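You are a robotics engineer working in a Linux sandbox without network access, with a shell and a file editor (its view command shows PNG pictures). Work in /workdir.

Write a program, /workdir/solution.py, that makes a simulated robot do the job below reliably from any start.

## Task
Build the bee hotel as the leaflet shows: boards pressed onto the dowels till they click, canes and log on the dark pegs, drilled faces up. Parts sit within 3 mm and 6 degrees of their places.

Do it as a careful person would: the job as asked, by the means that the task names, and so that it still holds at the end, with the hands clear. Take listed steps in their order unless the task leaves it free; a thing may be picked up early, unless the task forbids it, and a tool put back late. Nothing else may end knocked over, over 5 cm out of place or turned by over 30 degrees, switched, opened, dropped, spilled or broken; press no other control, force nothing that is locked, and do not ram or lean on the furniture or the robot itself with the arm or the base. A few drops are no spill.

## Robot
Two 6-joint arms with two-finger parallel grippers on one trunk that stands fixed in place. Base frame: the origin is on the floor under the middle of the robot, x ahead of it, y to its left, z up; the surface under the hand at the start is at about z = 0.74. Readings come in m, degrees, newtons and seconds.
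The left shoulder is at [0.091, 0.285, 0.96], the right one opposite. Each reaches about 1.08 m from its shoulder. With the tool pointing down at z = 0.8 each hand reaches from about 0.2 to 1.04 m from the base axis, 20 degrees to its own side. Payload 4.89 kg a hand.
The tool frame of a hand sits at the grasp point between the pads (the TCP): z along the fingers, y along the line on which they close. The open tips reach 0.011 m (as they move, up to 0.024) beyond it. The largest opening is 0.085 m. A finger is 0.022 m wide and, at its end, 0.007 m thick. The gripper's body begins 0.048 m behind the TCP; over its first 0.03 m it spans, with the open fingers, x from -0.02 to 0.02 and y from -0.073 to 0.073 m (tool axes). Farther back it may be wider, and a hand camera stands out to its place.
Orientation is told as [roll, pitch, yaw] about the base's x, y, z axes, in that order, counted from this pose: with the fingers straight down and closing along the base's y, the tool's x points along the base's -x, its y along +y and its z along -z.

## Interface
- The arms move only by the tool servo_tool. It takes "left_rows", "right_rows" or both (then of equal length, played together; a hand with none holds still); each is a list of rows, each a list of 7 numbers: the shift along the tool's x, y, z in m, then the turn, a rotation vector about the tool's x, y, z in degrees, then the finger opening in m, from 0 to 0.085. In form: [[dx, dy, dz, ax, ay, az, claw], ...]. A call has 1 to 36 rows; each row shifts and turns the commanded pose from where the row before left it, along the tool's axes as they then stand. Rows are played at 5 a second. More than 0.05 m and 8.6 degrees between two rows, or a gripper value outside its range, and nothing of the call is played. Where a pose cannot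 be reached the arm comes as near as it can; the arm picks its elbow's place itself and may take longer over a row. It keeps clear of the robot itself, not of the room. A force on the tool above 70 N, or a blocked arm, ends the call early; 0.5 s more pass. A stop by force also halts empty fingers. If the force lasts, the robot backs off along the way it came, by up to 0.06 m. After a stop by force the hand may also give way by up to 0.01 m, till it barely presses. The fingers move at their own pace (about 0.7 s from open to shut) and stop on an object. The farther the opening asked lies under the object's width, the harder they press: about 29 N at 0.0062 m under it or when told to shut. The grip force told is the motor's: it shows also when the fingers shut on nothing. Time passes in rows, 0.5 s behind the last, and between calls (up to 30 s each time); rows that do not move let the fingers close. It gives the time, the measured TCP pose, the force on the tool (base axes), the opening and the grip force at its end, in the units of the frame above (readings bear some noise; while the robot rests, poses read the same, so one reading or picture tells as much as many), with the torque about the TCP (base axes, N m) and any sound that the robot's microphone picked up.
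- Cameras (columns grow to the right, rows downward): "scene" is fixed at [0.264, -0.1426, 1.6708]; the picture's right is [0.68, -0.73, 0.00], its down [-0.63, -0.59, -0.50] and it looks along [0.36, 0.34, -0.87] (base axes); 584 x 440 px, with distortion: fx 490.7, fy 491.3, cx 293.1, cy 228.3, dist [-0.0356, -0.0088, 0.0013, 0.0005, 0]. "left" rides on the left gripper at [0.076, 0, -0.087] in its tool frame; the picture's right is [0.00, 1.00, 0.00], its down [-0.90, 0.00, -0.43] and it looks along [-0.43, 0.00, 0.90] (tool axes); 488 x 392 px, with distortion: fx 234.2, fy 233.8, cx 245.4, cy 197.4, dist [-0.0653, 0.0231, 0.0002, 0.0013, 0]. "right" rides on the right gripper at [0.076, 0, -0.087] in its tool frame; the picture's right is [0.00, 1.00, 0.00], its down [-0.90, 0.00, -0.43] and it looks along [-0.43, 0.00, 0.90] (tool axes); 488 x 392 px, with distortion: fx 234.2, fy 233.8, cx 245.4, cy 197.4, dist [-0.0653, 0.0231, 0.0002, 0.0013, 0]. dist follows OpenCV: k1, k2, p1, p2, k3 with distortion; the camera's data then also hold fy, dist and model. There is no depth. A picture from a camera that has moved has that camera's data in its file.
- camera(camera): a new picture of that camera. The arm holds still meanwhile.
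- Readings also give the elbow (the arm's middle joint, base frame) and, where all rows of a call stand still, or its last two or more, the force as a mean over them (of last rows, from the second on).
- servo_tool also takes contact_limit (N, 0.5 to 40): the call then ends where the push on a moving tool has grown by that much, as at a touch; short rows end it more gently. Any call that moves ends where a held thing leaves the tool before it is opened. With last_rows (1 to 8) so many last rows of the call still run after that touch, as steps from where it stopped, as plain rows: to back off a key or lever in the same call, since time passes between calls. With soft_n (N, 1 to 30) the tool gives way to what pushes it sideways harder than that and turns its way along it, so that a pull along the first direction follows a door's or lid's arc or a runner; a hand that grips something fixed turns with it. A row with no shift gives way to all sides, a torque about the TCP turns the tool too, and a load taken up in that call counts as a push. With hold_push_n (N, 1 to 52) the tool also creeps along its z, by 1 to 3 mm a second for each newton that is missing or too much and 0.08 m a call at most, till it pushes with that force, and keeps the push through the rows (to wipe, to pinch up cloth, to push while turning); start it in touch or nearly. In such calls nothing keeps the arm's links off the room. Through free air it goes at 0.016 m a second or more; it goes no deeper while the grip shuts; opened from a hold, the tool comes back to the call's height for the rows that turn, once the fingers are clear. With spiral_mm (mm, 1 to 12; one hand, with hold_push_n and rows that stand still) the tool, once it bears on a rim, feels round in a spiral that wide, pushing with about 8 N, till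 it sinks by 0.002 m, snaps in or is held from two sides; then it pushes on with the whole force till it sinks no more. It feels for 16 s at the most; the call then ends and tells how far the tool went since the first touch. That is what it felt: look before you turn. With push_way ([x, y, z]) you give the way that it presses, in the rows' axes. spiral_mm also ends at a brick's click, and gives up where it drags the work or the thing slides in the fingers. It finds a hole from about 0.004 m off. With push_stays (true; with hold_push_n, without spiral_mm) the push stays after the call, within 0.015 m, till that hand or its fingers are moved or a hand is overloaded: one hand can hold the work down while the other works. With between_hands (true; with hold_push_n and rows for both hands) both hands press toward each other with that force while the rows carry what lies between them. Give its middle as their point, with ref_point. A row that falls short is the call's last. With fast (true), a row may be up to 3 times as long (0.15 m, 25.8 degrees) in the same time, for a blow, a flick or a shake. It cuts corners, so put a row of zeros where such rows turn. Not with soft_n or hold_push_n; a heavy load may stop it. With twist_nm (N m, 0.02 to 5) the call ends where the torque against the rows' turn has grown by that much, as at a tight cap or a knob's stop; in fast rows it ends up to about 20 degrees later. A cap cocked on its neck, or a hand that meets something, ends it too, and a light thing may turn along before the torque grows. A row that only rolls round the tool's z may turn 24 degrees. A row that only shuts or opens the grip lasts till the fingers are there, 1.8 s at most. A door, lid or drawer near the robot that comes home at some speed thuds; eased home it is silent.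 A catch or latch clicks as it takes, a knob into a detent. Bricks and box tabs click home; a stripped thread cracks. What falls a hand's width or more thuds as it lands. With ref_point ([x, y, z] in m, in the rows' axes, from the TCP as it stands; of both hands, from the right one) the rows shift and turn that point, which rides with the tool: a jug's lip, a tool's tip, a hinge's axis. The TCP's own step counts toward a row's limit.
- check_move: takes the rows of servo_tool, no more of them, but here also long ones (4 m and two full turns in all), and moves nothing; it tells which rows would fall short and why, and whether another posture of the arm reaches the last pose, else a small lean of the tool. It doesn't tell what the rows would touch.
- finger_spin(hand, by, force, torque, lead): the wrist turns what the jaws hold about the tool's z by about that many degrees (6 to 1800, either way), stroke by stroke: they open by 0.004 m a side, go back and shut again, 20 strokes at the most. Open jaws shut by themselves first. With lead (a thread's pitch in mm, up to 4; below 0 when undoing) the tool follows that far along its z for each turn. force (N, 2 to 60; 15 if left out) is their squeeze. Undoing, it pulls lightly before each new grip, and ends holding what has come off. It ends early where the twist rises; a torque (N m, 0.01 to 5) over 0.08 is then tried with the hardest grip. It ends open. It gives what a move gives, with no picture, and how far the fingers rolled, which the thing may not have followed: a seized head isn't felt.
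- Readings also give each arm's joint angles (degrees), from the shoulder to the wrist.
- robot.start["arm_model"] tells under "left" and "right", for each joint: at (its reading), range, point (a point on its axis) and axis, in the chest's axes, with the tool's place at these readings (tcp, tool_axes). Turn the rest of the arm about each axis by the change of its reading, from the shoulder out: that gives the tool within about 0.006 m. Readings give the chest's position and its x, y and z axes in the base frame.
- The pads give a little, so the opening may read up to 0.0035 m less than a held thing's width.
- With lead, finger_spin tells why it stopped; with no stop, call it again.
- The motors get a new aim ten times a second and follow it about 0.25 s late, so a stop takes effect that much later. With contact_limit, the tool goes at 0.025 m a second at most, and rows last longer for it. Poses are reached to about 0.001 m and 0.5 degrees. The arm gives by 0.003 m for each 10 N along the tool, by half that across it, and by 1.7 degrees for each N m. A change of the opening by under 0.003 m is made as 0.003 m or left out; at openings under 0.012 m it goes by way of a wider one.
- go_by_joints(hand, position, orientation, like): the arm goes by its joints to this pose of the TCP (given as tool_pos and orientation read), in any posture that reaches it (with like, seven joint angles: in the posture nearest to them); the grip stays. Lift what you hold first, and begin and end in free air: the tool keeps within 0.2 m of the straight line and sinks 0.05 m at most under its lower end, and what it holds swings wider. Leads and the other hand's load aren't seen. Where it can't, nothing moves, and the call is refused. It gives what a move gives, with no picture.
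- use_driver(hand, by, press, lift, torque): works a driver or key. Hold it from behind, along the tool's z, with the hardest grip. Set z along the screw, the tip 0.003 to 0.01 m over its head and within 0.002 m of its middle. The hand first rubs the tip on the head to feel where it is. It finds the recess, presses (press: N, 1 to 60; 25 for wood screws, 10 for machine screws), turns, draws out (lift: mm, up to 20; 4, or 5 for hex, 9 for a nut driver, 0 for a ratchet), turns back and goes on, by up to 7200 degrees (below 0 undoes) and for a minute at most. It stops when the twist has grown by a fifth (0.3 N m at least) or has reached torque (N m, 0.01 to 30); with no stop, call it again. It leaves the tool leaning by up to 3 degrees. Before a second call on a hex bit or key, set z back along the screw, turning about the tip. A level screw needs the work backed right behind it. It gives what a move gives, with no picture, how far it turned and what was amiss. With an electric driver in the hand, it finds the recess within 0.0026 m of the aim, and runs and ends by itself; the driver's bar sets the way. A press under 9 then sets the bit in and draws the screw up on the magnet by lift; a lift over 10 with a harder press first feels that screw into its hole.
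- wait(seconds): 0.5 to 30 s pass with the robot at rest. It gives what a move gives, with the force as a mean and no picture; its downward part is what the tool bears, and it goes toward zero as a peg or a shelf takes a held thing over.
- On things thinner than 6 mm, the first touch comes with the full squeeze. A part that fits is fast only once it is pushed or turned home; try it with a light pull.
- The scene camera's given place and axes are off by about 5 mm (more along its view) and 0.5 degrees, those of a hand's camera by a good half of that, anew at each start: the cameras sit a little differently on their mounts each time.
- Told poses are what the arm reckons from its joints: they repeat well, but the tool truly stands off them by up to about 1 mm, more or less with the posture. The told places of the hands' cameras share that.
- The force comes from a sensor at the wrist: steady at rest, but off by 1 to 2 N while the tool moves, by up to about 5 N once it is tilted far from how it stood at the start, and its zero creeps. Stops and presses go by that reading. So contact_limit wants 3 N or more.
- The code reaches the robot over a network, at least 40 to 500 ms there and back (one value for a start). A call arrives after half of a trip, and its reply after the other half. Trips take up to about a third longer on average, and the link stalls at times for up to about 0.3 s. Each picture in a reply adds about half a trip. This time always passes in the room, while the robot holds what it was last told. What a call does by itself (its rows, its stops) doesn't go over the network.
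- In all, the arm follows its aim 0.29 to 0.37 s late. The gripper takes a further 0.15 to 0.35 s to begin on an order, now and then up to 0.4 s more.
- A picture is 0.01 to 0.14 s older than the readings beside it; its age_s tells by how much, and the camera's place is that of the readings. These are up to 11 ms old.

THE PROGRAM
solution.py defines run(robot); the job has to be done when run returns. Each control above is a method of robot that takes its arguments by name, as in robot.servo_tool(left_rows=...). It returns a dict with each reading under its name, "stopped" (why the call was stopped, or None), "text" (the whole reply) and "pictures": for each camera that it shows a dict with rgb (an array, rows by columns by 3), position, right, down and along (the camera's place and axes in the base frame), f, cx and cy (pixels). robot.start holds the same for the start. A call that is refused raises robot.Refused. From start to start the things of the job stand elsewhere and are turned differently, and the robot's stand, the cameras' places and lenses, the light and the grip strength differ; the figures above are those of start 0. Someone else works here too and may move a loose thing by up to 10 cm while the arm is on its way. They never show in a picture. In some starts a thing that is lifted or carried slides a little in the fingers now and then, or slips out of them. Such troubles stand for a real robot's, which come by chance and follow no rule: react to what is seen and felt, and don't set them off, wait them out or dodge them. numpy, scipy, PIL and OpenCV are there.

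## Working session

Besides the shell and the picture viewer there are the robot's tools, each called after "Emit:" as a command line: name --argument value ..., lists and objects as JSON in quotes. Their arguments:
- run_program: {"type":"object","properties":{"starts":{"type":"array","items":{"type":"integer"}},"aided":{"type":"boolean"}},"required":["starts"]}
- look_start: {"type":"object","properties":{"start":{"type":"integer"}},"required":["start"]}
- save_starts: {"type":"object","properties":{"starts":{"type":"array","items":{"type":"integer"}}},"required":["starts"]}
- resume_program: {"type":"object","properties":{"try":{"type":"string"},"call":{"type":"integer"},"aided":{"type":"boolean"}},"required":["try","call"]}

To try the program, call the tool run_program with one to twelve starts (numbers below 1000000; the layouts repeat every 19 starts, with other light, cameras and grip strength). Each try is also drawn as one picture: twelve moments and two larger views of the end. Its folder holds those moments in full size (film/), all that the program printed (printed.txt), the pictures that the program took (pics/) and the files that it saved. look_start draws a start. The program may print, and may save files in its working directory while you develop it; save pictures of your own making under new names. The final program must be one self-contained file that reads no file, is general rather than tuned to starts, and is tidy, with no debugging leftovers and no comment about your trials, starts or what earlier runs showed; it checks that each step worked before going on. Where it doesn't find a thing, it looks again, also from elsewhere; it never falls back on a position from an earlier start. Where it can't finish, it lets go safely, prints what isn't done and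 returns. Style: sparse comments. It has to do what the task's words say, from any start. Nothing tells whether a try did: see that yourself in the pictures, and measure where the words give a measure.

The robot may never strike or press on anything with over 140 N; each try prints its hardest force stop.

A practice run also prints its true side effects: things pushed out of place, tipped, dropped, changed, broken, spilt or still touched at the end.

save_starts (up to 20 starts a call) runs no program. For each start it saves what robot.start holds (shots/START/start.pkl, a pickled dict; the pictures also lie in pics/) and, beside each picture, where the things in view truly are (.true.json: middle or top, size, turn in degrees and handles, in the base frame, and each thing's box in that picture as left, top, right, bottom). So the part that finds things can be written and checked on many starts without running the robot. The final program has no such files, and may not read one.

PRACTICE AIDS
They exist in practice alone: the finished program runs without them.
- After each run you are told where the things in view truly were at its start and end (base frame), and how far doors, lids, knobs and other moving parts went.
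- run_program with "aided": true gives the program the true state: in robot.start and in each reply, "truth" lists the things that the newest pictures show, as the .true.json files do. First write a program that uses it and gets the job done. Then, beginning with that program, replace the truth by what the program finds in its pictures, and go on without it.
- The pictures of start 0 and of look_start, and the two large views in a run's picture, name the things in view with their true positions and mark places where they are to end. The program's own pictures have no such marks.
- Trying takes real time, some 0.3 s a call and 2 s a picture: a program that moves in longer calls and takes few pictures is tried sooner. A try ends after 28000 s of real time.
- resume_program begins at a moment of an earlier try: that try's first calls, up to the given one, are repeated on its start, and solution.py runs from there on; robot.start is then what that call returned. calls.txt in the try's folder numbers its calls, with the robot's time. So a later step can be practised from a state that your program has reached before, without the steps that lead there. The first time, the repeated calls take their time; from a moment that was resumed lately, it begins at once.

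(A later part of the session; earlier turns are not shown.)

```bash
cd /workdir && sed -n 520,1080p solution.py
```

```text
def fit(thing, views, others=(), free=RESTING, frame=None, reaches=(6, 4, 2.5, 1.5), calibrate=False):
    """Moves the thing's outline onto the edges in the views: its pose, and the share of edges that agree.

    free is the expected error along and about the axes of frame. With calibrate, the views' common
    camera correction is refined in place as well.
    """
    frame = pose(thing.middle) if frame is None else frame
    others = [o for o in others if o is not thing]
    spread = np.r_[free, CAMERA if calibrate else np.full(6, 1e-9)]
    if thing.kind in ROUND and abs(thing.T[:3, 2] @ frame[:3, 2]) > 0.9:
        spread[5] = 1e-9
    v = np.r_[np.zeros(6), twist(views[0].fix) if calibrate else np.zeros(6)]
    T, share = thing.T, 0.0
    for reach in reaches:
        found = []
        for view in views:
            P, D = view.edges(thing.shape, T, [(o.shape, o.T) for o in others], thing.floor)
            if len(P):
                found.append((view, P, *view.match(apply(T, P), D @ T[:3, :3].T, reach)))
        if sum(len(f[1]) for f in found) < 12:
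            return thing.T, 0.0
        normals, strength, length = (np.concatenate([f[k] for f in found]) for k in (2, 4, 5))
        for _ in range(4):
            errors, rows = [], []
            for view, P, normal, target, *_ in found:
                W = apply(T, P)
                error, gradient = view.errors(W, normal, target)
                errors.append(error)
                rows.append(np.c_[levers(W, gradient, frame), -levers(W, gradient, view.T)])
            error, J = np.concatenate(errors), np.concatenate(rows) * spread
            weight = strength * length / (1 + (error / (0.3 * reach)) ** 2) / (0.5 * reach) ** 2
            v -= spread * np.linalg.solve(J.T * weight @ J + np.eye(12), J.T @ (weight * error) + v / spread)
            T = frame @ nudge(v[:6]) @ inv(frame) @ thing.T
            if calibrate:
                views[0].fix[:] = nudge(v[6:])
        weights = length[:, None] * normals**2
        share = float(np.mean(strength * (np.abs(error) < 0.9) @ weights / (weights.sum(0) + 1e-9)))
    return T, share


def refit(thing, views, others=()):
    """The best fit of a resting thing from several starts round its pose."""
    fits = []
    for x, y in itertools.product((0, -3, 3), repeat=2):
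        start = Thing(thing.kind, shifted(thing.T, (x * MM, y * MM, 0)), thing.floor, thing.shape)
        fits.append(fit(start, views, [o for o in others if o is not thing]))
        if fits[-1][1] > 0.8:
            break
    return max(fits, key=lambda f: f[1])


def settle(thing, views, others):
    """The best fit of a thing that may lie in any attitude, from several starts round its pose."""
    rng, best = np.random.default_rng(0), (thing.T, 0.0)
    for k in range(6):
        frame = best[0] @ pose(thing.shape.middle) @ nudge(rng.normal(0, 0.4 * TUMBLED) * (k > 0))
        start = Thing(thing.kind, frame @ pose(-thing.shape.middle))
        best = max(best, fit(start, views, others, TUMBLED, frame, (8, 6, 4, 3, 2)), key=lambda f: f[1])
        if best[1] > 0.85:
            break
    return best


# ---------------------------------------------------------------- finding things

CELL = 1.5 * MM
BENCH = np.array([[0.42, -0.42], [1.14, 0.92]])
TONES = np.array([[0, 1, 0], [1, -1, 0], [0, -1, 1]], np.float32).T

# Brightness, redness and blueness against the table's, as logarithms: of the parts' tops and of their flanks.
TOPS = {
    "cross": (0.55, -0.19, 0.13),
    "log": (0.62, -0.18, 0.13),
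    "block": (0.47, -0.06, 0.01),
    "side": (0.17, -0.78, 0.72),
    "roof": (-0.69, 0.76, 0.21),
    "cane": (0.4, -0.16, -0.22),
}
FLANKS = {
    "cross": (0.45, -0.14, 0.06),
    "log": (-0.5, -0.07, 0.09),
    "block": (0.4, -0.02, -0.07),
    "side": (-0.1, -0.77, 0.7),
    "roof": (-0.72, 0.82, 0.19),
    "cane": (0.25, -0.12, -0.35),
}

# The height of each kind's foot where it is laid out, and the height up to which its rack hides it.
STORED = {"cane": (0.752, 0.752), "log": (TABLE, TABLE), "block": (TABLE, TABLE)}
STORED.update({kind: (0.748, 0.772) for kind in DOWEL_SPAN})


def grid(area, z, cell):
    x, y = np.mgrid[area[0, 0]:area[1, 0]:cell, area[0, 1]:area[1, 1]:cell]
    return np.stack([x, y, np.full(x.shape, z)], -1)


@functools.lru_cache(16)
def tones(view):
    """The picture in colours relative to the table's, and a mask of what the hand leaves free."""
    P = grid(BENCH + [[0.1, 0.1], [-0.12, -0.24]], TABLE, 0.01).reshape(-1, 3)
    image = np.log(view.rgb + 4) @ TONES
    seen = sample(cv2.blur(image, (3, 3)), view.project(P)[None])[0][view.sees(P)]
    if len(seen) < 50:
        seen = image[: len(image) // 2].reshape(-1, 3)
    table = seen[np.argsort(seen[:, 1] - seen[:, 2])[len(seen) * 4 // 5]]
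    for _ in range(3):
        table = np.median(seen[np.abs(seen - table)[:, 1:].max(1) < 0.12], 0)
    mask = np.float32(1 - view.cover(view.hand, view.tool))
    return image - table, cv2.erode(mask, np.ones((7, 7)), borderValue=0)


def likeness(image, colour):
    spread = np.array([0.4, 0.07, 0.07]) + np.array([0, 0.25, 0.25]) * np.hypot(*colour[1:])
    return np.exp(-0.5 * (((image - colour) / spread) ** 2).sum(-1)).astype(np.float32)


def level(view, area, z):
    """The view's tones laid onto a level plane, and how well it sees each cell."""
    P = grid(area, z, CELL)
    image, mask = tones(view)
    uv = view.project(P).astype(np.float32)
    nearness = (0.35 / np.linalg.norm(P - view.T[:3, 3], axis=2)).astype(np.float32)
    return sample(image, uv), cv2.remap(mask, uv, None, cv2.INTER_NEAREST) * nearness**3


def evidence(views, area, z, colour):
    """Maps over a level plane, as means of the views: edge directions at doubled angles, and likeness in colour."""
    total, weights = 0, 0.1
    for view in views:
        image, weight = level(view, area, z)
        gx, gy = (cv2.Sobel(image, -1, *d) * [1, 2, 2] / 8 for d in ((0, 1), (1, 0)))
        xx, xy, yy = (gx * gx).sum(2), (gx * gy).sum(2), (gy * gy).sum(2)
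        scale = xx + yy + 0.07**2
        total = total + weight * np.stack([(xx - yy) / scale, 2 * xy / scale, likeness(image, colour)])
        weights = weights + weight
    return [cv2.GaussianBlur(m.astype(np.float32), (0, 0), 0.7) for m in total / weights]


def candidates(thing, colour, views, area, count):
    """The poses, moved and turned on the level, whose outline from above fits the views best.

    The colour is that of the top of the thing's first solid.
    """
    shape, first = thing.shape, thing.shape.solids[0]
    rest = shifted(thing.T, -apply(thing.T, first.middle) * [1, 1, 0])
    eye = apply(inv(rest), 50 * UP)
    P, D = shape.outline(eye, MM)
    on = np.flatnonzero((shape.hit(eye, P - eye, -0.2 * MM) > 1) & (np.abs(D @ rest[2, :3]) < 0.1))
    on = on[:: len(on) // (60 if len(shape.solids) == 1 else 120) + 1]
    P, D = apply(rest, P[on]), D[on] @ rest[:3, :3].T
    across, heights = 2 * np.arctan2(D[:, 0], -D[:, 1]), np.round(P[:, 2] / MM)
    levels = [(heights == z, evidence(views, area, z * MM, colour)) for z in set(heights) if np.mean(heights == z) > 0.1]
    z = apply(rest, first.corners)[:, 2].max()
    face = grid(np.array([[-1, -1], [1, 1]]) * first.radius, z - 3 * MM, CELL).reshape(-1, 3)
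    face = face[np.isfinite(first.hit(eye, apply(inv(rest), face) - eye, -MM))]
    face = face[np.random.default_rng(0).permutation(len(face))[:40]]
    like = evidence(views, area, z, colour)[2]
    cells = np.flatnonzero(cv2.blur(like, (9, 9)) > 0.12)

    def around(image, cells, offsets):
        return image.take(cells[:, None] + np.round(offsets[:, :2] / CELL).astype(int) @ [image.shape[1], 1], mode="wrap")

    span = 360 if thing.kind == "back" else 360 // len(turns(thing.kind)) if thing.upright else 180
    best, angles = np.zeros_like(like), np.zeros_like(like)
    for degrees in np.arange(0, span, 2 if thing.kind == "back" else 4):
        R, double = turn("z", degrees), across + 2 * np.radians(degrees)
        filled = around(like, cells, face @ R.T).mean(1)
        good = np.flatnonzero(filled > min(np.sort(filled)[-6000:].min(initial=1), 1 if thing.kind == "back" else 0.15))
        at, edges = cells[good], 0
        for on, (cos, sin, _) in levels:
            edges += around(cos, at, P[on] @ R.T) @ np.cos(double[on]) + around(sin, at, P[on] @ R.T) @ np.sin(double[on])
        score = filled[good] * edges / sum(on.sum() for on, _ in levels)
        better = score > best.flat[at]
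        best.flat[at[better]], angles.flat[at[better]] = score[better], degrees
    peaks = np.argwhere((best == cv2.dilate(best, np.ones((25, 25)))) & (best > 0.02))
    peaks = sorted(map(tuple, peaks), key=lambda p: -best[p])[:count]
    return [(float(best[p]), flat(*(area[0] + np.array(p) * CELL), 0, angles[p]) @ rest) for p in peaks]


def detect(kind, count, views, known):
    """Up to count things of a kind that stand as they are laid out, apart from the known ones."""
    foot, floor = STORED[kind]
    rated = []
    for score, T in candidates(Thing(kind, pose(foot * UP)), TOPS[kind], views, BENCH, count + 3):
        thing = Thing(kind, T, floor)
        thing.T, share = fit(thing, views, known, reaches=(4, 3, 2))
        if share > 0.55 and score * share > 0.06:
            rated.append((score * share, thing))
    found = []
    for _, thing in sorted(rated, key=lambda r: -r[0]):
        if len(found) < count and all(thing.gap(o) > -2 * MM for o in found + known):
            found.append(thing)
    return found


def tumbled(kind, views, known, area, count):
    """Rough poses, in any attitude, at which the part covers most of its colour in the views."""
    shape, rng = SHAPES[kind], np.random.default_rng(len(known))
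    solid, corners = shape.solids[0], shape.corners - shape.middle
    skin = rng.uniform(corners.min(0), corners.max(0), (20000, 3))
    depths = (skin + shape.middle) @ solid.normals.T - solid.depths
    on = np.flatnonzero(np.abs(depths.max(1) + MM) < 0.5 * MM)[:240]
    skin, normals = np.float32(skin[on]), np.float32(solid.normals[depths[on].argmax(1)])
    gains = []
    for view in views:
        image, mask = tones(view)
        like = likeness(cv2.GaussianBlur(image, (0, 0), 1), FLANKS[kind])
        like -= 0.4 + 0.7 / 255 * cv2.medianBlur(np.uint8(255 * like), 151)
        gain = mask * np.where(sum(view.cover(t.shape, t.T) for t in known), 0.15 * like, like)
        lens = np.array([[view.focal[0], 0, view.centre[0]], [0, view.focal[1], view.centre[1]], [0, 0, 1]])
        gains.append((cv2.undistort(gain, lens, view.dist), np.float32(lens @ view.T[:3, :3].T), view.T[:3, 3]))

    def rate(p, R):
        p[:, 2] = np.maximum(p[:, 2], TABLE - (R[:, 2] @ corners.T).min(1))
        total = 0
        for gain, matrix, eye in gains:
            x, y, z = np.float32(matrix @ R).transpose(1, 0, 2) @ skin.T + np.float32(matrix @ (p - eye).T)[..., None]
            facing = (np.float32(unit(eye - p)[:, None] @ R)[:, 0] @ normals.T).clip(0)
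            z = z.clip(0.01)
            total = total + (facing * cv2.remap(gain, x / z, y / z, cv2.INTER_LINEAR)).mean(1)
        return total

    pool = []
    for _ in range(int(np.prod(area[1] - area[0]) * 80) + 1):
        p = rng.uniform((*area[0], TABLE - 0.02), (*area[1], TABLE + 0.08), (3000, 3))
        R = Rotation.random(len(p), rng).as_matrix()
        pool.append((rate(p, R), p, R))
    best, p, R = map(np.concatenate, zip(*pool))
    for size, number in zip(np.geomspace(1, 0.05, 150), np.geomspace(2000, 100, 150)):
        keep = np.argsort(-best)[: int(number)]
        best, p, R = best[keep], p[keep], R[keep]
        q = p + rng.normal(0, 0.012 * size, p.shape)
        S = Rotation.from_rotvec(rng.normal(0, 0.3 * size, p.shape)).as_matrix() @ R
        score = rate(q, S)
        better = score > best
        best[better], p[better], R[better] = score[better], q[better], S[better]
    found = []
    for k in np.argsort(-best):
        T = pose(p[k], R[k]) @ pose(-shape.middle)
        if len(found) < count and all(shape.distances(apply(inv(F) @ T, shape.corners)).max() > 7 * MM for F in found):
            found.append(T)
    return found if best.max() > 0.004 * len(views) else []


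def tint(thing, views, others):
    """How much of what the views show of the thing has its hue."""
    P, blockers = thing.core, [(o.shape, o.T) for o in others]
    seen = [sample(tones(view)[0], view.project(P)[None])[0][view.sees(P, blockers)] for view in views]
    seen = np.concatenate(seen + [np.zeros((1, 3))])
    likes = [likeness(seen * (1 / 3, 1, 1) + (2 / 3 * colour[0], 0, 0), colour) for colour in (FLANKS[thing.kind], TOPS[thing.kind])]
    return np.max(likes, 0).mean()


def strays(kind, views, known, area):
    """Where a stray part may be, the likeliest first, each with the share of its edges that agree.

    It is sought by its colour in any attitude, and by its outline where it stands or lies flat.
    """
    poses = tumbled(kind, views, known, area, 3)
    for (degrees, colours), height in itertools.product(((0, TOPS), (90, FLANKS)), (0, 0.025)):
        resting = Thing(kind, raised(on_table(kind, turn("x", degrees)), height))
        poses += [T for _, T in candidates(resting, colours[kind], views, area, 15) if Thing(kind, T).possible(known)][:2]
    found = []
    for T, share in sorted((settle(Thing(kind, T), views, known) for T in poses), key=lambda f: -f[1]):
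        thing = Thing(kind, T)
        if thing.possible(known) and tint(thing, views, known) > 0.45:
            found.append((thing, share))
    return found


def drilled(thing, views, others):
    """How plainly the views show holes where the thing's pose has them: below 0 for a plain face, 0 for an unseen one."""
    dark, plain = (apply(thing.T, P) for P in marks(thing.kind))
    normal = thing.T[:3, 2] * (-1 if thing.kind in DOWEL_SPAN else 1)
    blockers, verdict = [(o.shape, o.T) for o in others], 0
    for view in views:
        sight = view.T[:3, 3] - dark.mean(0)
        clarity = normal @ sight / (sight @ sight)
        seen = [P[view.sees(P, blockers) & (P[:, 2] > TABLE + 2 * MM)] for P in (dark, plain)]
        if clarity > 0.8 and min(map(len, seen)) > 1:
            a, b = (sample(tones(view)[0], view.project(P)[None])[0, :, 0].mean() for P in seen)
            verdict += (clarity - 0.8) * np.clip(b - a - 0.2, -0.2, 0.4)
    return verdict


class Bench:
    """Maps of the table top: how far each cell is from anything but bare wood, and how high the leaflet rises."""

    def __init__(self, views):
        bare, white, seen = 0, 0, 0.05
        for view in views:
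            image, weight = level(view, BENCH, TABLE)
            bright, red, blue = cv2.split(cv2.blur(image, (5, 5)))
            bare = bare + weight * ((np.hypot(red, blue) < 0.11) & (np.abs(bright) < 0.6))
            white = white + weight * ((bright > 0.2) & (red > -0.65) & (blue > 0.22))
            seen = seen + weight
        free = cv2.medianBlur(np.uint8(bare > 0.4 * seen), 19)
        self.rooms = CELL * (cv2.distanceTransform(free, cv2.DIST_L2, 5) - cv2.distanceTransform(1 - free, cv2.DIST_L2, 5))
        self.cells = grid(BENCH, TABLE, CELL)
        table = self.cells[self.rooms > 0.02]
        self.front, self.end = table[:, 0].min() - 0.02, table[:, 1].max() + 0.02
        paper = (cv2.blur(np.float32(white / seen), (21, 21)) > 0.3) & (self.cells[..., 0] > self.front + 0.2)
        paper = cv2.dilate(np.uint8(np.maximum.accumulate(paper)), np.ones((1, 15)))
        self.heights = np.minimum(2.1 * CELL * np.cumsum(paper, 0), 0.28)

    def at(self, values, P):
        return values[tuple(((P[:, :2] - BENCH[0]) / CELL).astype(int).clip(0, np.array(values.shape) - 1).T)]

    def room(self, P):
        return self.at(self.rooms, P)

    def clears(self, P, margin):
        """Whether points keep that far off the leaflet and off the wall at the table's left end."""
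        return (P[:, 2] > TABLE + self.at(self.heights, P + (margin, 0, 0))).all() and P[:, 1].max() < self.end + 0.005 - margin


# ---------------------------------------------------------------- arms

OPEN = 0.085
CLEAR = 0.872
LANE = 0.78
LEAST_STEP = freedom((1, 1, 1), (0.5, 0.5, 0.5))

Posture = collections.namedtuple("Posture", "spare swing roll wrist elbow")
Load = collections.namedtuple("Load", "kind H width grip")


class Trouble(Exception):
    """A step did not go as it should."""


class Slid(Trouble):
    """A load is no longer held as it has to be."""


def facing(yaw, lean=0):
    """The tool's axes with the camera behind it and the fingers leaning ahead, both along yaw."""
    return turn("yz", [-lean, yaw]) @ DOWN


class Arm:
    def __init__(self, robot, name):
        self.robot, self.name = robot, name
        self.side = 1 if name == "left" else -1
        self.rest = pose((0.45, 0.41 * self.side, 1.08), DOWN)
        self.fix = np.eye(4)
        self.claw, self.load, self.snaps = OPEN, None, 0
        self.read(robot.start)
        model = robot.start["arm_model"][name]
        chest = pose(robot.start["chest position"], np.array(robot.start["chest axes"]).T)
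        points, across = np.array(model["point"]), np.array(model["axis"][1])
        in_plane = points - np.outer(points @ across, across)
        self.base = apply(chest, points[0])
        self.links = [np.linalg.norm(in_plane[b] - in_plane[a]) for a, b in ((1, 3), (3, 4))]
        self.offset = abs((points[5] - points[0]) @ across)
        wrist = model["tcp"] - points[5]
        self.wrist, self.hand = abs(wrist @ model["axis"][5]), abs(wrist @ model["axis"][6])

    def read(self, reply):
        self.T = pose(reply[self.name + "_tool_pos"], turn("xyz", reply[self.name + "_orientation"]) @ DOWN)
        self.force = np.array(reply[self.name + "_ft_force"])
        self.opening = reply[self.name + "_finger_gap"]
        self.snaps += sum(line.startswith("heard") and ("snap" in line or "click" in line) for line in reply["text"].splitlines())
        if self.load and (self.opening < (self.load.width - 4) * MM or "left the tool" in reply["text"]):
            kind, self.load = self.load.kind, None
            raise Trouble(f"the {kind} left the {self.name} hand")

    def posture(self, T):
        """For a tool pose: the arm's spare length and heading, the roll of its last joint, the places of those before."""
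        w = T[:3, 3] - self.hand * T[:3, 2] - self.base
        swing = np.arctan2(w[1], w[0]) + self.side * np.arcsin(min(self.offset / np.hypot(w[0], w[1]), 1))
        across = np.array([-np.sin(swing), np.cos(swing), 0])
        ahead = unit(np.cross(T[:3, 2], across))
        end = w - self.wrist * ahead + self.side * self.offset * across
        roll = np.degrees(np.arctan2(-ahead @ T[:3, 1], -ahead @ T[:3, 0]))
        (upper, fore), span = self.links, np.linalg.norm(end)
        along = min((upper**2 - fore**2 + span**2) / (2 * span), upper)
        elbow = (along * end + np.sqrt(upper**2 - along**2) * np.cross(end, across)) / span
        return Posture(upper + fore - span, np.degrees(swing), roll, self.base + [w, end], self.base + elbow)

    def reaches(self, *poses, spare=0.012):
        """Whether the arm takes these poses with its wrist above the parts and away from the trunk."""
        return all(p.spare > spare and abs(p.roll) < 160 and (p.wrist.min(0) > (0.3, -np.inf, WRIST_FLOOR)).all() for p in map(self.posture, poses))

    def split(self, T):
        """A pose as position, lean and a yaw that is unwound like the last joint."""
        axis = np.cross(-UP, T[:3, 2])
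        lean = unit(axis) * np.radians(angle(-UP, T[:3, 2]))
        swing, roll = self.posture(T)[1:3]
        yaw = heading(Rotation.from_rotvec(-lean).apply(-T[:3, 0]))
        return np.r_[T[:3, 3], lean, swing + roll + wrap(yaw - swing - roll)]

    def shape(self):
        hand = gripper(round(self.opening / MM))
        return hand.joined(SHAPES[self.load.kind], self.load.H) if self.load else hand

    def above(self, T):
        """The pose, raised till hand and load clear all that stands on the table."""
        return raised(T, max(CLEAR - min(lowest(self.shape(), T), lowest(gripper(85, True), T)), 0))

    def play(self, rows, **options):
        rows = [[*map(float, row), self.claw] for row in rows]
        reply = self.robot.servo_tool(**{self.name + "_rows": rows}, **options)
        self.read(reply)
        return reply["stopped"]

    def rows(self, targets, pace, swing=7.5):
        """Straight ways from target to target, in multiples of the servo's least steps."""
        T, rows = self.T, []
        for start, target in zip((T, *targets), targets):
            a, b = self.split(start), self.split(target)
            degrees = np.degrees(np.linalg.norm(b[3:6] - a[3:6])) + abs(b[6] - a[6])
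            n = int(np.ceil(max(np.linalg.norm(b[:3] - a[:3]) / pace, degrees / swing, 1)))
            steps = np.r_[0.35, 0.7, np.ones(n - 2), 0.7, 0.35] if n > 2 and pace > 0.01 else np.ones(n)
            for c in a + np.outer(np.cumsum(steps) / steps.sum(), b - a):
                aim = pose(c[:3], Rotation.from_rotvec(c[3:6]).as_matrix() @ turn("z", c[6]) @ DOWN)
                row = np.round(twist(inv(T) @ aim) / LEAST_STEP) * LEAST_STEP
                if row.any():
                    T = T @ nudge(row)
                    rows.append([*row[:3], *np.degrees(row[3:])])
        return rows

    def can(self, *targets):
        """Whether the robot's own check finds nothing against a way through the targets."""
        rows = [[*map(float, row), self.claw] for row in self.rows(targets, 0.1, 20)[:36]]
        return not rows or "fall short" not in self.robot.check_move(**{self.name + "_rows": rows})["text"]

    def move(self, *targets, pace=0.04, **options):
        """Goes through the targets. Returns why it stopped, if it did."""
        rows = self.rows(targets, pace)
        for first in range(0, len(rows), 36):
            stopped = self.play(rows[first:first + 36], **options)
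            if stopped:
                return stopped
        return None

    def go(self, *targets, **options):
        """A move that has to arrive."""
        stopped = self.move(*targets, **options)
        if stopped or np.linalg.norm(self.T[:3, 3] - targets[-1][:3, 3]) > 6 * MM:
            raise Trouble(f"the {self.name} hand did not get where it should: {stopped}")

    def fly(self, T):
        """Goes up and over to T; long ways and turns are made in front of the leaflet, those of a level hand at its rest."""
        if max(self.T[2, 2], T[2, 2]) > -0.5 and T is not self.rest:
            self.fly(self.rest)
        way = [self.above(self.T), T]
        if np.linalg.norm((T - self.T)[:2, 3]) > 0.08 or np.linalg.norm(twist(inv(self.T) @ T)[3:]) > 0.35:
            way[1:1] = [shifted(W, (min(LANE - W[0, 3] + min(self.hand * W[0, 2], 0), 0), 0, 0)) for W in way]
        self.go(*way)

    def lower(self, T):
        """A gentle move that may end at a touch just short of T."""
        stopped = self.move(T, pace=0.01, contact_limit=5)
        if np.linalg.norm((self.T - T)[:3, 3]) > (3 if stopped else 6) * MM:
            raise Trouble(f"the {self.name} hand met something on its way down")

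    def withdraw(self, by=0.035):
        """Draws the fingers straight back, then goes up."""
        self.move(self.T @ pose((0, 0, -by)), pace=0.008)
        self.move(self.above(self.T), pace=0.02)

    def align(self, T, point):
        """Turns the tool as T, then brings a point of the tool's frame to where T has it."""
        self.go(T)
        for _ in range(8):
            error = apply(inv(self.T) @ T, point) - point
            if np.abs(error[:2]).max() < 0.35 * MM:
                return
            self.play([np.r_[error, 0, 0, 0]])

    def feel(self, depth, limit=5):
        """Goes down by depth at most. Returns whether it touched."""
        return bool(self.move(raised(self.T, -depth), pace=0.004, contact_limit=limit))

    def push(self, force, **options):
        self.play(np.zeros((6, 6)), hold_push_n=force, **options)

    def grip(self, claw):
        self.claw = float(np.clip(claw, 0, OPEN))
        self.play(np.zeros((2, 6)))

    def seize(self, kind, grip, T):
        """Shuts on a part that is in that grip with the tool at T, and lifts it."""
        width = breadth(kind, grip)
        self.grip(0)
        if abs(self.opening - width * MM) > 4 * MM:
            raise Trouble(f"the {self.name} hand did not get hold of the {kind}")
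        self.load = Load(kind, nudge(twist(inv(self.T) @ T) * [1, 0, 1, 0, 1, 0]) @ inv(grip), width, grip)
        self.go(raised(self.T, 0.03), pace=0.008)
        self.go(self.above(self.T))

    def release(self, by):
        self.load = None
        self.grip(self.opening + by)

    def look(self):
        self.read(self.robot.wait(seconds=0.5))
        return View(self.robot.camera(camera=self.name)["pictures"][self.name], self.T, self.shape(), self.fix)

    def gauge(self, view, anew=True):
        """Fits the load in a view. Takes its pose in the fingers anew, or tells whether it seems to have slid."""
        kind, H = self.load[:2]
        bare, pads = copy.copy(view), view.tool @ pose((0, 0, 0.02))
        bare.hand = gripper(round(self.opening / MM))

        def best(shifts, downs, pitches, free, reaches):
            fits = []
            for x, down, pitch in itertools.product(shifts, downs, pitches):
                start = pads @ pose((x * MM, 0, down * MM), turn("y", pitch)) @ inv(pads) @ view.tool @ H
                T, share = fit(Thing(kind, start), [bare], (), free, pads, reaches)
                T = inv(view.tool) @ T
                doubt = 0.005 * (min(down, 12) + min(2 * abs(pitch), 12)) + 1.5 * max(apart(SHAPES[kind], H, T) - 0.035, 0)
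                fits.append((share - doubt, T))
            return max(fits, key=lambda f: f[0])

        same, kept = best((0,), (0,), (0,), HELD / 3, (2, 1.5))
        share, slid = best((0,), range(0, 26, 4), (0, -6, 6), HELD, (6, 4, 2.5, 1.5))
        if max(share, same) < 0.62:
            wide, swung = best((0, -20, 20), (0, 10, 20), range(-70, 71, 10), SWUNG, (14, 10, 7, 4, 2.5, 1.5))
            if wide > max(share, same, 0.4) + 0.15:
                self.load = self.load._replace(H=swung, grip=inv(swung))
                raise Slid(f"the {kind} has swung round in the fingers")
        if anew and max(share, same) > 0.5:
            self.load = self.load._replace(H=slid if share > same + 0.06 else kept)
        return share > max(same + 0.1, 0.5) and apart(SHAPES[kind], H, slid) > 2.5 * MM

    def viewpoint(self, P, yaw, distance, lean=0):
        """A pose with P in the free part of the picture; the tool leans further ahead where that is needed to reach."""
        yaw += heading(P - self.base)
        for lean in range(lean, 45, 5):
            R = facing(yaw, lean)
            ray = R @ MOUNT[:3, :3] @ unit(np.array([0, -0.35 if self.load else -0.15, 1]))
            T = self.above(pose(P - distance * ray - R @ MOUNT[:3, 3], R))
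            if self.reaches(T, spare=0.03):
                return T
        return None


# ---------------------------------------------------------------- the job

TRIES = 10
FLOOR_FACE = -78.5
LOOKOUTS = {
    "right": ((0.6, -0.02, 0, 0), (0.8, -0.02, 0, 0), (0.8, -0.24, 0, 0), (0.6, -0.24, 0, 0)),
    "left": ((0.58, 0.42, 60, 10), (0.78, 0.42, 60, 10), (0.8, 0.34, 0, 0), (0.8, 0.12, 0, 0), (0.6, 0.12, 0, 0), (0.6, 0.34, 0, 0)),
}

Grasp = collections.namedtuple("Grasp", "cost arm thing spin grip slack")


def levelled(T, like):
    """The pose like, moved and turned on the level as far as T is."""
    R = turn("z", heading((T[:3, :3] @ like[:3, :3].T)[:, 0]))
    return pose((*T[:2, 3], like[2, 3]), R @ like[:3, :3])


class Job:
    def __init__(self, robot):
        self.left, self.right = Arm(robot, "left"), Arm(robot, "right")
```

```bash
cd /workdir && sed -n 1080,1420p solution.py
```

```text
        self.left, self.right = Arm(robot, "left"), Arm(robot, "right")
        self.busy, self.hotel, self.bench = self.left, None, None
        self.loose, self.fallen, self.racks, self.built = [], [], [], []
        self.missed, self.inserting, self.unsure = [], False, False
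        self.rounds = itertools.cycle(((0, 0), (0.05, 30), (-0.05, -30)))

    @property
    def things(self):
        return self.loose + [self.hotel]

    def missing(self):
        at_hand = self.loose + [arm.load for arm in (self.left, self.right) if arm.load]
        return collections.Counter(s.kind for s in STEPS[len(self.built):]) - collections.Counter(t.kind for t in at_hand)

    # ------------------------------------------------------------ getting about

    def travel(self, arm, T):
        """Goes up, over everything and down to T, with the other arm and the leaflet out of the way."""
        other = self.right if arm is self.left else self.left
        if np.linalg.norm(other.T[:3, 3] - other.rest[:3, 3]) > 0.02:
            other.fly(other.rest)
        self.busy = arm
        arm.fly(arm.above(T))
        if arm.T[2, 3] > T[2, 3] + 3 * MM:
            arm.lower(T)

    def clears(self, arm, T, width=85):
        return self.bench.clears(apply(T, gripper(width, True).wire), 5 * MM) and self.bench.clears(np.vstack(arm.posture(T)[3:]), 0.06)

    def views(self, arm, poses):
        arm.claw = arm.claw if arm.load else OPEN
        return [self.travel(arm, T) or arm.look() for T in poses]

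    def around(self, P, distance, sides, arm=None):
        """Views of a point from several sides (yaw, lean), by default with the hand that gets most of them."""
        options = []
        for a in [arm] if arm else (self.left, self.right):
            poses = [a.viewpoint(P, yaw, distance, lean) for yaw, lean in sides]
            poses = [T for T in poses if T is not None and self.clears(a, T)]
            options.append((len(poses) + 0.5 * a.side * np.sign(P[1] + 0.05), a, poses))
        return self.views(*max(options, key=lambda o: o[0])[1:])

    # ------------------------------------------------------------ finding things

    def look_over(self):
        """Views of the whole bench by the left and by the right hand, from other places than last time."""
        shift, yaw = next(self.rounds)
        right, left = [
            self.views(arm, [pose((x - abs(shift), y - shift, 1.05), facing(yaw + a, lean)) for x, y, a, lean in LOOKOUTS[arm.name]])
            for arm in (self.right, self.left)
        ]
        self.bench = Bench(left + right)
        return left, right

    def first_survey(self):
        for _ in range(3):
            self.hotel = None
            self.left.fix[:] = np.eye(4)
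            left, right = self.look_over()
            if self.find_hotel(left, BENCH):
                close = self.around(self.hotel.T[:3, 3], 0.25, ((-75, 0), (0, -12), (0, 15), (90, 0)), self.left)
                if self.calibrate(self.left, left, close, RESTING):
                    break
        else:
            raise Trouble("the back board is not to be seen")
        self.calibrate(self.right, right, [], RESTING / 1000)
        self.bench = Bench(left + right)
        for kind, count in self.missing().items():
            self.loose += detect(kind, count, left + right, self.things)
        for thing in self.loose:
            if thing.kind == "cane" or thing.kind in DOWEL_SPAN:
                self.racks.append(Thing("stand" if thing.kind == "cane" else "rack", thing.T))
        self.take_stock(left + right, BENCH)

    def survey(self):
        left, right = self.look_over()
        self.find_hotel(left + right, BENCH)
        self.take_stock(left + right, BENCH)

    def find_hotel(self, views, area):
        """Finds the hotel by its red ridge post and its outline."""
        last = self.hotel or Thing("back", pose((TABLE + PLATE) * UP))
        poses = [T for _, T in candidates(last, TOPS["roof"], views, area, 5)] + [last.T] * bool(self.hotel)
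        fits = [fit(Thing("back", T, shape=last.shape), views, reaches=(6, 4, 3, 2)) for T in poses]
        T, share = max(fits, key=lambda f: f[1], default=(None, 0))
        if share > 0.55:
            self.hotel = Thing("back", levelled(T, last.T), shape=last.shape)
        return share > 0.55

    def calibrate(self, arm, far, close, free):
        """Corrects the pose of a hand's camera on the back board."""
        fits = [(0.6, self.hotel.T, np.eye(4))]
        for x, y in itertools.product((0, -5, 5), repeat=2):
            arm.fix[:] = pose((x * MM, y * MM, 0))
            board = Thing("back", fit(self.hotel, far, free=free, reaches=(8, 6, 4))[0])
            T, share = fit(board, far + close, free=free, reaches=(8, 6, 4, 3, 2, 1.5), calibrate=True)
            fits.append((share, T, arm.fix.copy()))
            if share > 0.82:
                break
        share, T, arm.fix[:] = max(fits, key=lambda f: f[0])
        self.hotel.T = levelled(T, self.hotel.T)
        return share > 0.6

    def sight_hotel(self, view, step=None):
        """Takes the hotel's pose from a view of the left hand. Returns whether it still stands about where it stood."""
        newest = [Thing(step.kind, self.hotel.T @ step.place)] if step else []
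        T, share = refit(self.hotel, [view], self.loose + newest)
        if share < 0.55:
            middle = self.hotel.T[:3, 3]
            views = self.around(middle, 0.33, ((-45, 0), (0, 0), (45, 0)), self.left)
            if not views or not self.find_hotel(views, middle[:2] + [[-0.26], [0.26]]):
                raise Trouble("the hotel is not where it was")
            return False
        moved = apart(self.hotel.shape, self.hotel.T, T)
        self.hotel.T = levelled(T, self.hotel.T)
        return moved < 4 * MM

    def take_stock(self, views, area):
        """Checks the loose parts against the views, and follows up in an area what looks like a missing one."""
        for thing in list(self.loose):
            blockers = [(t.shape, t.T) for t in self.things if t is not thing]
            clear = [view for view in views if view.sees(apply(thing.T, thing.shape.wire), blockers).mean() > 0.7]
            if len(clear) > 1:
                T, share = refit(thing, clear, self.things)
                thing.T = levelled(T, thing.T)
                if share < 0.45:
                    self.loose.remove(thing)
        for kind in self.missing():
            tried = []
            for thing, share in strays(kind, views, self.things, area):
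                new = thing.possible(self.things) and all(np.linalg.norm(thing.middle - P) > 0.02 for P in tried)
                if new and share > 0.45 and self.missing()[kind] and len(tried) < 3:
                    tried.append(thing.middle)
                    self.examine(thing)

    def examine(self, thing):
        """Looks at a part from all sides. If it is there, tells its drilled face and adds it to the loose ones."""
        kind, near = thing.kind, thing.middle
        views = self.around(near, 0.24, ((-90, 25), (-30, 20), (30, 20), (90, 25)))
        if len(views) < 2:
            return False
        T, share = settle(thing, views, self.things)
        if share < 0.85:
            fits = [(t.T, s) for t, s in strays(kind, views, self.things, near[:2] + [[-0.08], [0.08]])]
            T, share = max([(T, share)] + fits, key=lambda f: f[1])
        options = [Thing(kind, T @ flip) for flip in flips(kind)]
        verdicts = np.array([0.01 * t.T[2, 2] + (kind != "cane" and drilled(t, views, self.things)) for t in options])
        if kind != "cane" and share > 0.6 and np.sort(verdicts)[-2] > verdicts.max() - 0.1:
            behind = self.around(near, 0.24, ((-145, 20), (145, 20)))
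            verdicts += [drilled(t, behind, self.things) for t in options]
        thing = Thing(kind, laid(options[np.argmax(verdicts)]))
        found = share > 0.6 and thing.possible(self.things) and tint(thing, views, self.things) > 0.4
        if found:
            self.loose.append(thing)
            self.fallen.append(thing)
        return found

    def search(self, near):
        """Looks for what is missing: round a point, then all over the bench."""
        P = np.r_[near[:2], TABLE + 0.03]
        views = self.around(P, 0.34, ((-70, 10), (0, -15), (0, 15), (70, 10)))
        if len(views) > 1:
            self.take_stock(views, P[:2] + [[-0.18], [0.18]])
        if self.missing():
            self.survey()

    def bare_spots(self, near, room):
        """Spots of bare table, the better first: near a point, with that much room, and back from the table's edge."""
        spots = self.bench.cells[::10, ::10].reshape(-1, 3)
        rooms = self.bench.room(spots)
        for thing in self.things:
            rooms = np.minimum(rooms, thing.distances(spots))
        costs = np.linalg.norm(spots - near, axis=1) - 10 * np.minimum(rooms, room) + 2 * (self.bench.front + 0.14 - spots[:, 0]).clip(0)
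        order = np.argsort(costs)
        return spots[order[rooms[order] > 0.025]]

    def gauge_load(self, step):
        """Measures the left hand's load on the way to the hotel, turned as it is to go in, with bare table behind it."""
        arm = self.left
        T = arm.above(self.goal(step))
        eye, foot = (T @ MOUNT)[:3, 3], (T @ arm.load.H)[:3, 3]
        behind = eye + (foot - eye) * (eye[2] - TABLE) / (eye[2] - foot[2])
        poses = (shifted(T, P - behind) for P in self.bare_spots(behind + (arm.T - T)[:3, 3] * [0.3, 0.3, 0], 0.05))
        self.travel(arm, next((W for W in poses if self.bench.front + 0.07 < W[0, 3] < LANE and arm.reaches(W) and self.clears(arm, W)), T))
        arm.gauge(arm.look())
        if (SIZE[step.kind][2] * MM - apply(inv(arm.load.H), tip(arm.opening) * UP)[2]) < 7 * MM:
            raise Slid(f"the {step.kind} has slid too far in the fingers")

    # ------------------------------------------------------------ fetching

    def cost(self, arm, T, width, thing=None, slack=18):
        """How awkward a grasp pose is; inf where it is out of reach or the hand has no room."""
        top, opening = raised(T, 0.135), min(width + slack, 85)
        if not (over_table(T, width) and arm.reaches(T, top) and self.clears(arm, T, opening)):
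            return np.inf
        hand, room = gripper(opening, True), 0.008
        for t in self.things + self.racks:
            if t is not thing and room > 1.5 * MM and np.linalg.norm(t.middle - T[:3, 3]) < 0.25:
                room = min(room, gap(hand, T, t.shape, t.T, room))
        if room <= 1.5 * MM:
            return np.inf
        P = apply(T, hand.wire)
        risk = np.mean((self.bench.room(P) < 0) & (P[:, 2] < TABLE + 0.06))
        missed = sum(apart(hand, T, M) < 0.04 for M in self.missed)
        spare, _, roll = arm.posture(top)[:3]
        lean = angle(T[:3, 2], -UP)
        return abs(roll) / 120 + lean / 40 + (lean / 40) ** 2 + (0.008 - room) * 300 + max(0.04 - spare, 0) * 20 + 10 * risk + 3 * missed

    def grasps(self, things, arms, grips):
        """Workable grasps out of grips with their costs, the best first."""
        options, found = [], []
        for thing in things:
            spins = [f @ s for f in (flips("cane") if thing.kind == "cane" else [np.eye(4)]) for s in turns(thing.kind)]
            for spin, (grip, cost) in itertools.product(spins, grips):
                _, across, down = (thing.T @ spin)[2, :3] @ grip[:3, :3]
                if down < -0.65 and abs(across) < (0.3 if thing.kind in ROUND else 0.75):
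                    options.append((cost + 3 * abs(across), 3 + 3 * down, thing, spin, grip))
        for cost, leaning, thing, spin, grip in sorted(options, key=lambda o: o[0] + o[1]):
            if found and cost + leaning > min(g.cost for g in found):
                break
            for arm in arms:
                for slack, extra in ((18, 0), (9, 3)):
                    total = cost + extra + self.cost(arm, thing.T @ spin @ grip, breadth(thing.kind, grip), thing, slack)
                    if np.isfinite(total):
                        found.append(Grasp(total, arm, thing, spin, grip, slack))
                        break
        return sorted(found, key=lambda g: g.cost)

    def pick(self, grasp):
        _, arm, thing, spin, grip, slack = grasp
        width = breadth(thing.kind, grip)
        arm.claw = min((width + slack) * MM, OPEN)
        self.missed.append(thing.T @ spin @ grip)
        self.travel(arm, arm.above(self.missed[-1] @ pose((0, 0, -0.03))))
        self.loose.remove(thing)
        if thing.upright:
            T, share = refit(thing, [arm.look()], self.things)
            if share < 0.48 or np.linalg.norm(T[:3, 3] - thing.T[:3, 3]) > 0.01:
                raise Trouble(f"the {thing.kind} is not where it was")
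            thing.T = levelled(T, thing.T)
        T = thing.T @ spin @ grip
        arm.go(arm.above(T @ pose((0, 0, -0.03))))
        if angle(T[:3, 2], -UP) > 2:
            arm.lower(T @ pose((0, 0, -0.03)))
        arm.lower(T)
        arm.seize(thing.kind, grip, T)
        self.missed.pop()

    def free_place(self, arm):
        """A pose on the table for the load, from which the left hand can take it in a better grip."""
        kind, H, width, grip = arm.load
        effort, rest = stance(kind, grip)
        if rest is None:
            raise Trouble(f"the {kind} cannot be put down as it is held")
        better = [g for g in all_grips(kind) if g[1] < effort - effort % REGRIP] or [(hold(kind, 28), 0)]
        near = np.r_[(self.hotel.T[:2, 3] + arm.T[:2, 3]) / 2, TABLE]
        spots = self.bare_spots(near, 0.045 if rest[2, 2] > 0.9 else 0.07)
        for show_ends, P in itertools.product((True, False) if kind == "roof" and self.unsure else (False,), spots):
            if not self.left.reaches(raised(pose(P), 0.135) @ hold(kind, 20), spare=0.04):
                continue
            options = []
            for yaw in range(0, 360, 20):
                thing = Thing(kind, flat(*P[:2], 0, yaw) @ rest)
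                T = thing.T @ grip
                if show_ends and abs(thing.T[:3, 1] @ unit(P - arm.base)) < 0.7 or not arm.reaches(T):
                    continue
                if self.bench.room(apply(thing.T, thing.shape.corners)).min() > 0.015 and min(thing.gap(t) for t in self.things) > 0.028:
                    options.append((self.cost(arm, T, width), thing))
            for cost, thing in sorted(options, key=lambda o: o[0])[:5]:
                T = thing.T @ grip
                if np.isfinite(cost) and self.grasps([thing], [self.left], better) and arm.can(arm.above(T), T):
                    return thing
        raise Trouble(f"there is no room for the {kind}")

    def set_down(self, arm):
        thing = self.free_place(arm)
        self.travel(arm, arm.above(thing.T @ inv(arm.load.H)))
        arm.gauge(arm.look())
        self.travel(arm, raised(thing.T, 0.03) @ inv(arm.load.H))
        if not arm.feel(0.04, 3):
            raise Trouble(f"the table is not felt under the {thing.kind}")
        thing.T = levelled(arm.T @ arm.load.H, thing.T)
        arm.release(0.016)
        arm.withdraw()
        if thing.upright and not self.unsure:
            self.loose.append(thing)
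        elif not self.examine(thing):
            raise Trouble(f"the {thing.kind} does not stay where it was put")

    def let_go(self, arm):
        """Lowers the load onto bare table just as it is held, and opens the fingers."""
        middle = apply(arm.T @ arm.load.H, SHAPES[arm.load.kind].middle) * [1, 1, 0] + TABLE * UP
        poses = (shifted(arm.T, P - middle) for P in self.bare_spots(middle, 0.07))
        self.travel(arm, arm.above(next((T for T in poses if arm.posture(T).spare > 0.02 and self.clears(arm, T)), arm.T)))
        arm.feel(lowest(arm.shape(), arm.T) - TABLE + 0.03, 3)
        arm.release(0.016)
        arm.withdraw()

    def unload(self, arm):
        """Sets the load down in good order; where that fails, it is let go on the table all the same."""
        try:
            self.set_down(arm)
        finally:
            if arm.load:
                arm.withdraw(0)
                self.let_go(arm)

    def slide(self, thing, way):
        """Presses the shut fingers on a thing over the first of some spots, and draws it along the others."""
        top = 1 - thing.shape.hit(apply(inv(thing.T), (*way[0], 1)), -thing.T[2:3, :3], 0)[0]
        options = [(np.inf, None, None)]
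        for arm, yaw, lean in itertools.product((self.left, self.right), range(0, 360, 30), (0, 25)):
            poses = [pose((*P, top), facing(yaw, lean)) @ pose((0, 0, -tip(0))) for P in way]
            if arm.reaches(*poses) and all(self.clears(arm, T, 0) for T in poses[::-3]):
                options.append((self.cost(arm, poses[0], 0, thing), arm, poses))
        cost, arm, poses = min(options, key=lambda o: o[0])
        if not np.isfinite(cost):
            raise Trouble(f"the {thing.kind} is out of reach")
        arm.claw = 0
        self.travel(arm, raised(poses[0], 0.025))
        if not arm.feel(0.04, 4):
            raise Trouble(f"the {thing.kind} is not felt where it should be")
        poses = [raised(T, arm.T[2, 3] - T[2, 3]) for T in poses]
        arm.move(*poses[1:], pace=0.005, hold_push_n=8, push_way=(-arm.T[2, :3]).tolist(), contact_limit=20)
        thing.T = shifted(thing.T, (arm.T - poses[0])[:3, 3] * [1, 1, 0])
        arm.move(raised(arm.T, 0.02), pace=0.008)

    def ledges(self):
        """Places along the table's front edge where a level hand takes what juts out: its arm and two poses on its way."""
        found = {}
        for arm in (self.left, self.right):
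            arm.fly(arm.rest)
        for y, slant, arm in itertools.product(np.arange(-0.3, self.bench.end - 0.1, 0.024), (60, 45, 30), (self.left, self.right)):
            R = turn("zyz", [-90 * arm.side, 90, -slant * arm.side])
            T = pose((self.bench.front - 0.012, y + 0.016 * arm.side, TABLE + 0.006), R) @ pose((0, 0, -tip(0.012)))
            before = shifted(T, (-0.065, 0.02 * arm.side, 0))
            outer, inner = arm.posture(before), arm.posture(T)
            roomy = inner.wrist[:, 0].max() < self.bench.front - 0.08 and max(*outer.wrist[:, 1], outer.elbow[1]) < self.bench.end - 0.06
            bent = all(abs(wrap(p.swing + slant * arm.side, 180)) < 75 for p in (outer, inner))
            if y not in found and roomy and bent and arm.can(arm.above(before), before, T, arm.above(T), arm.rest):
```

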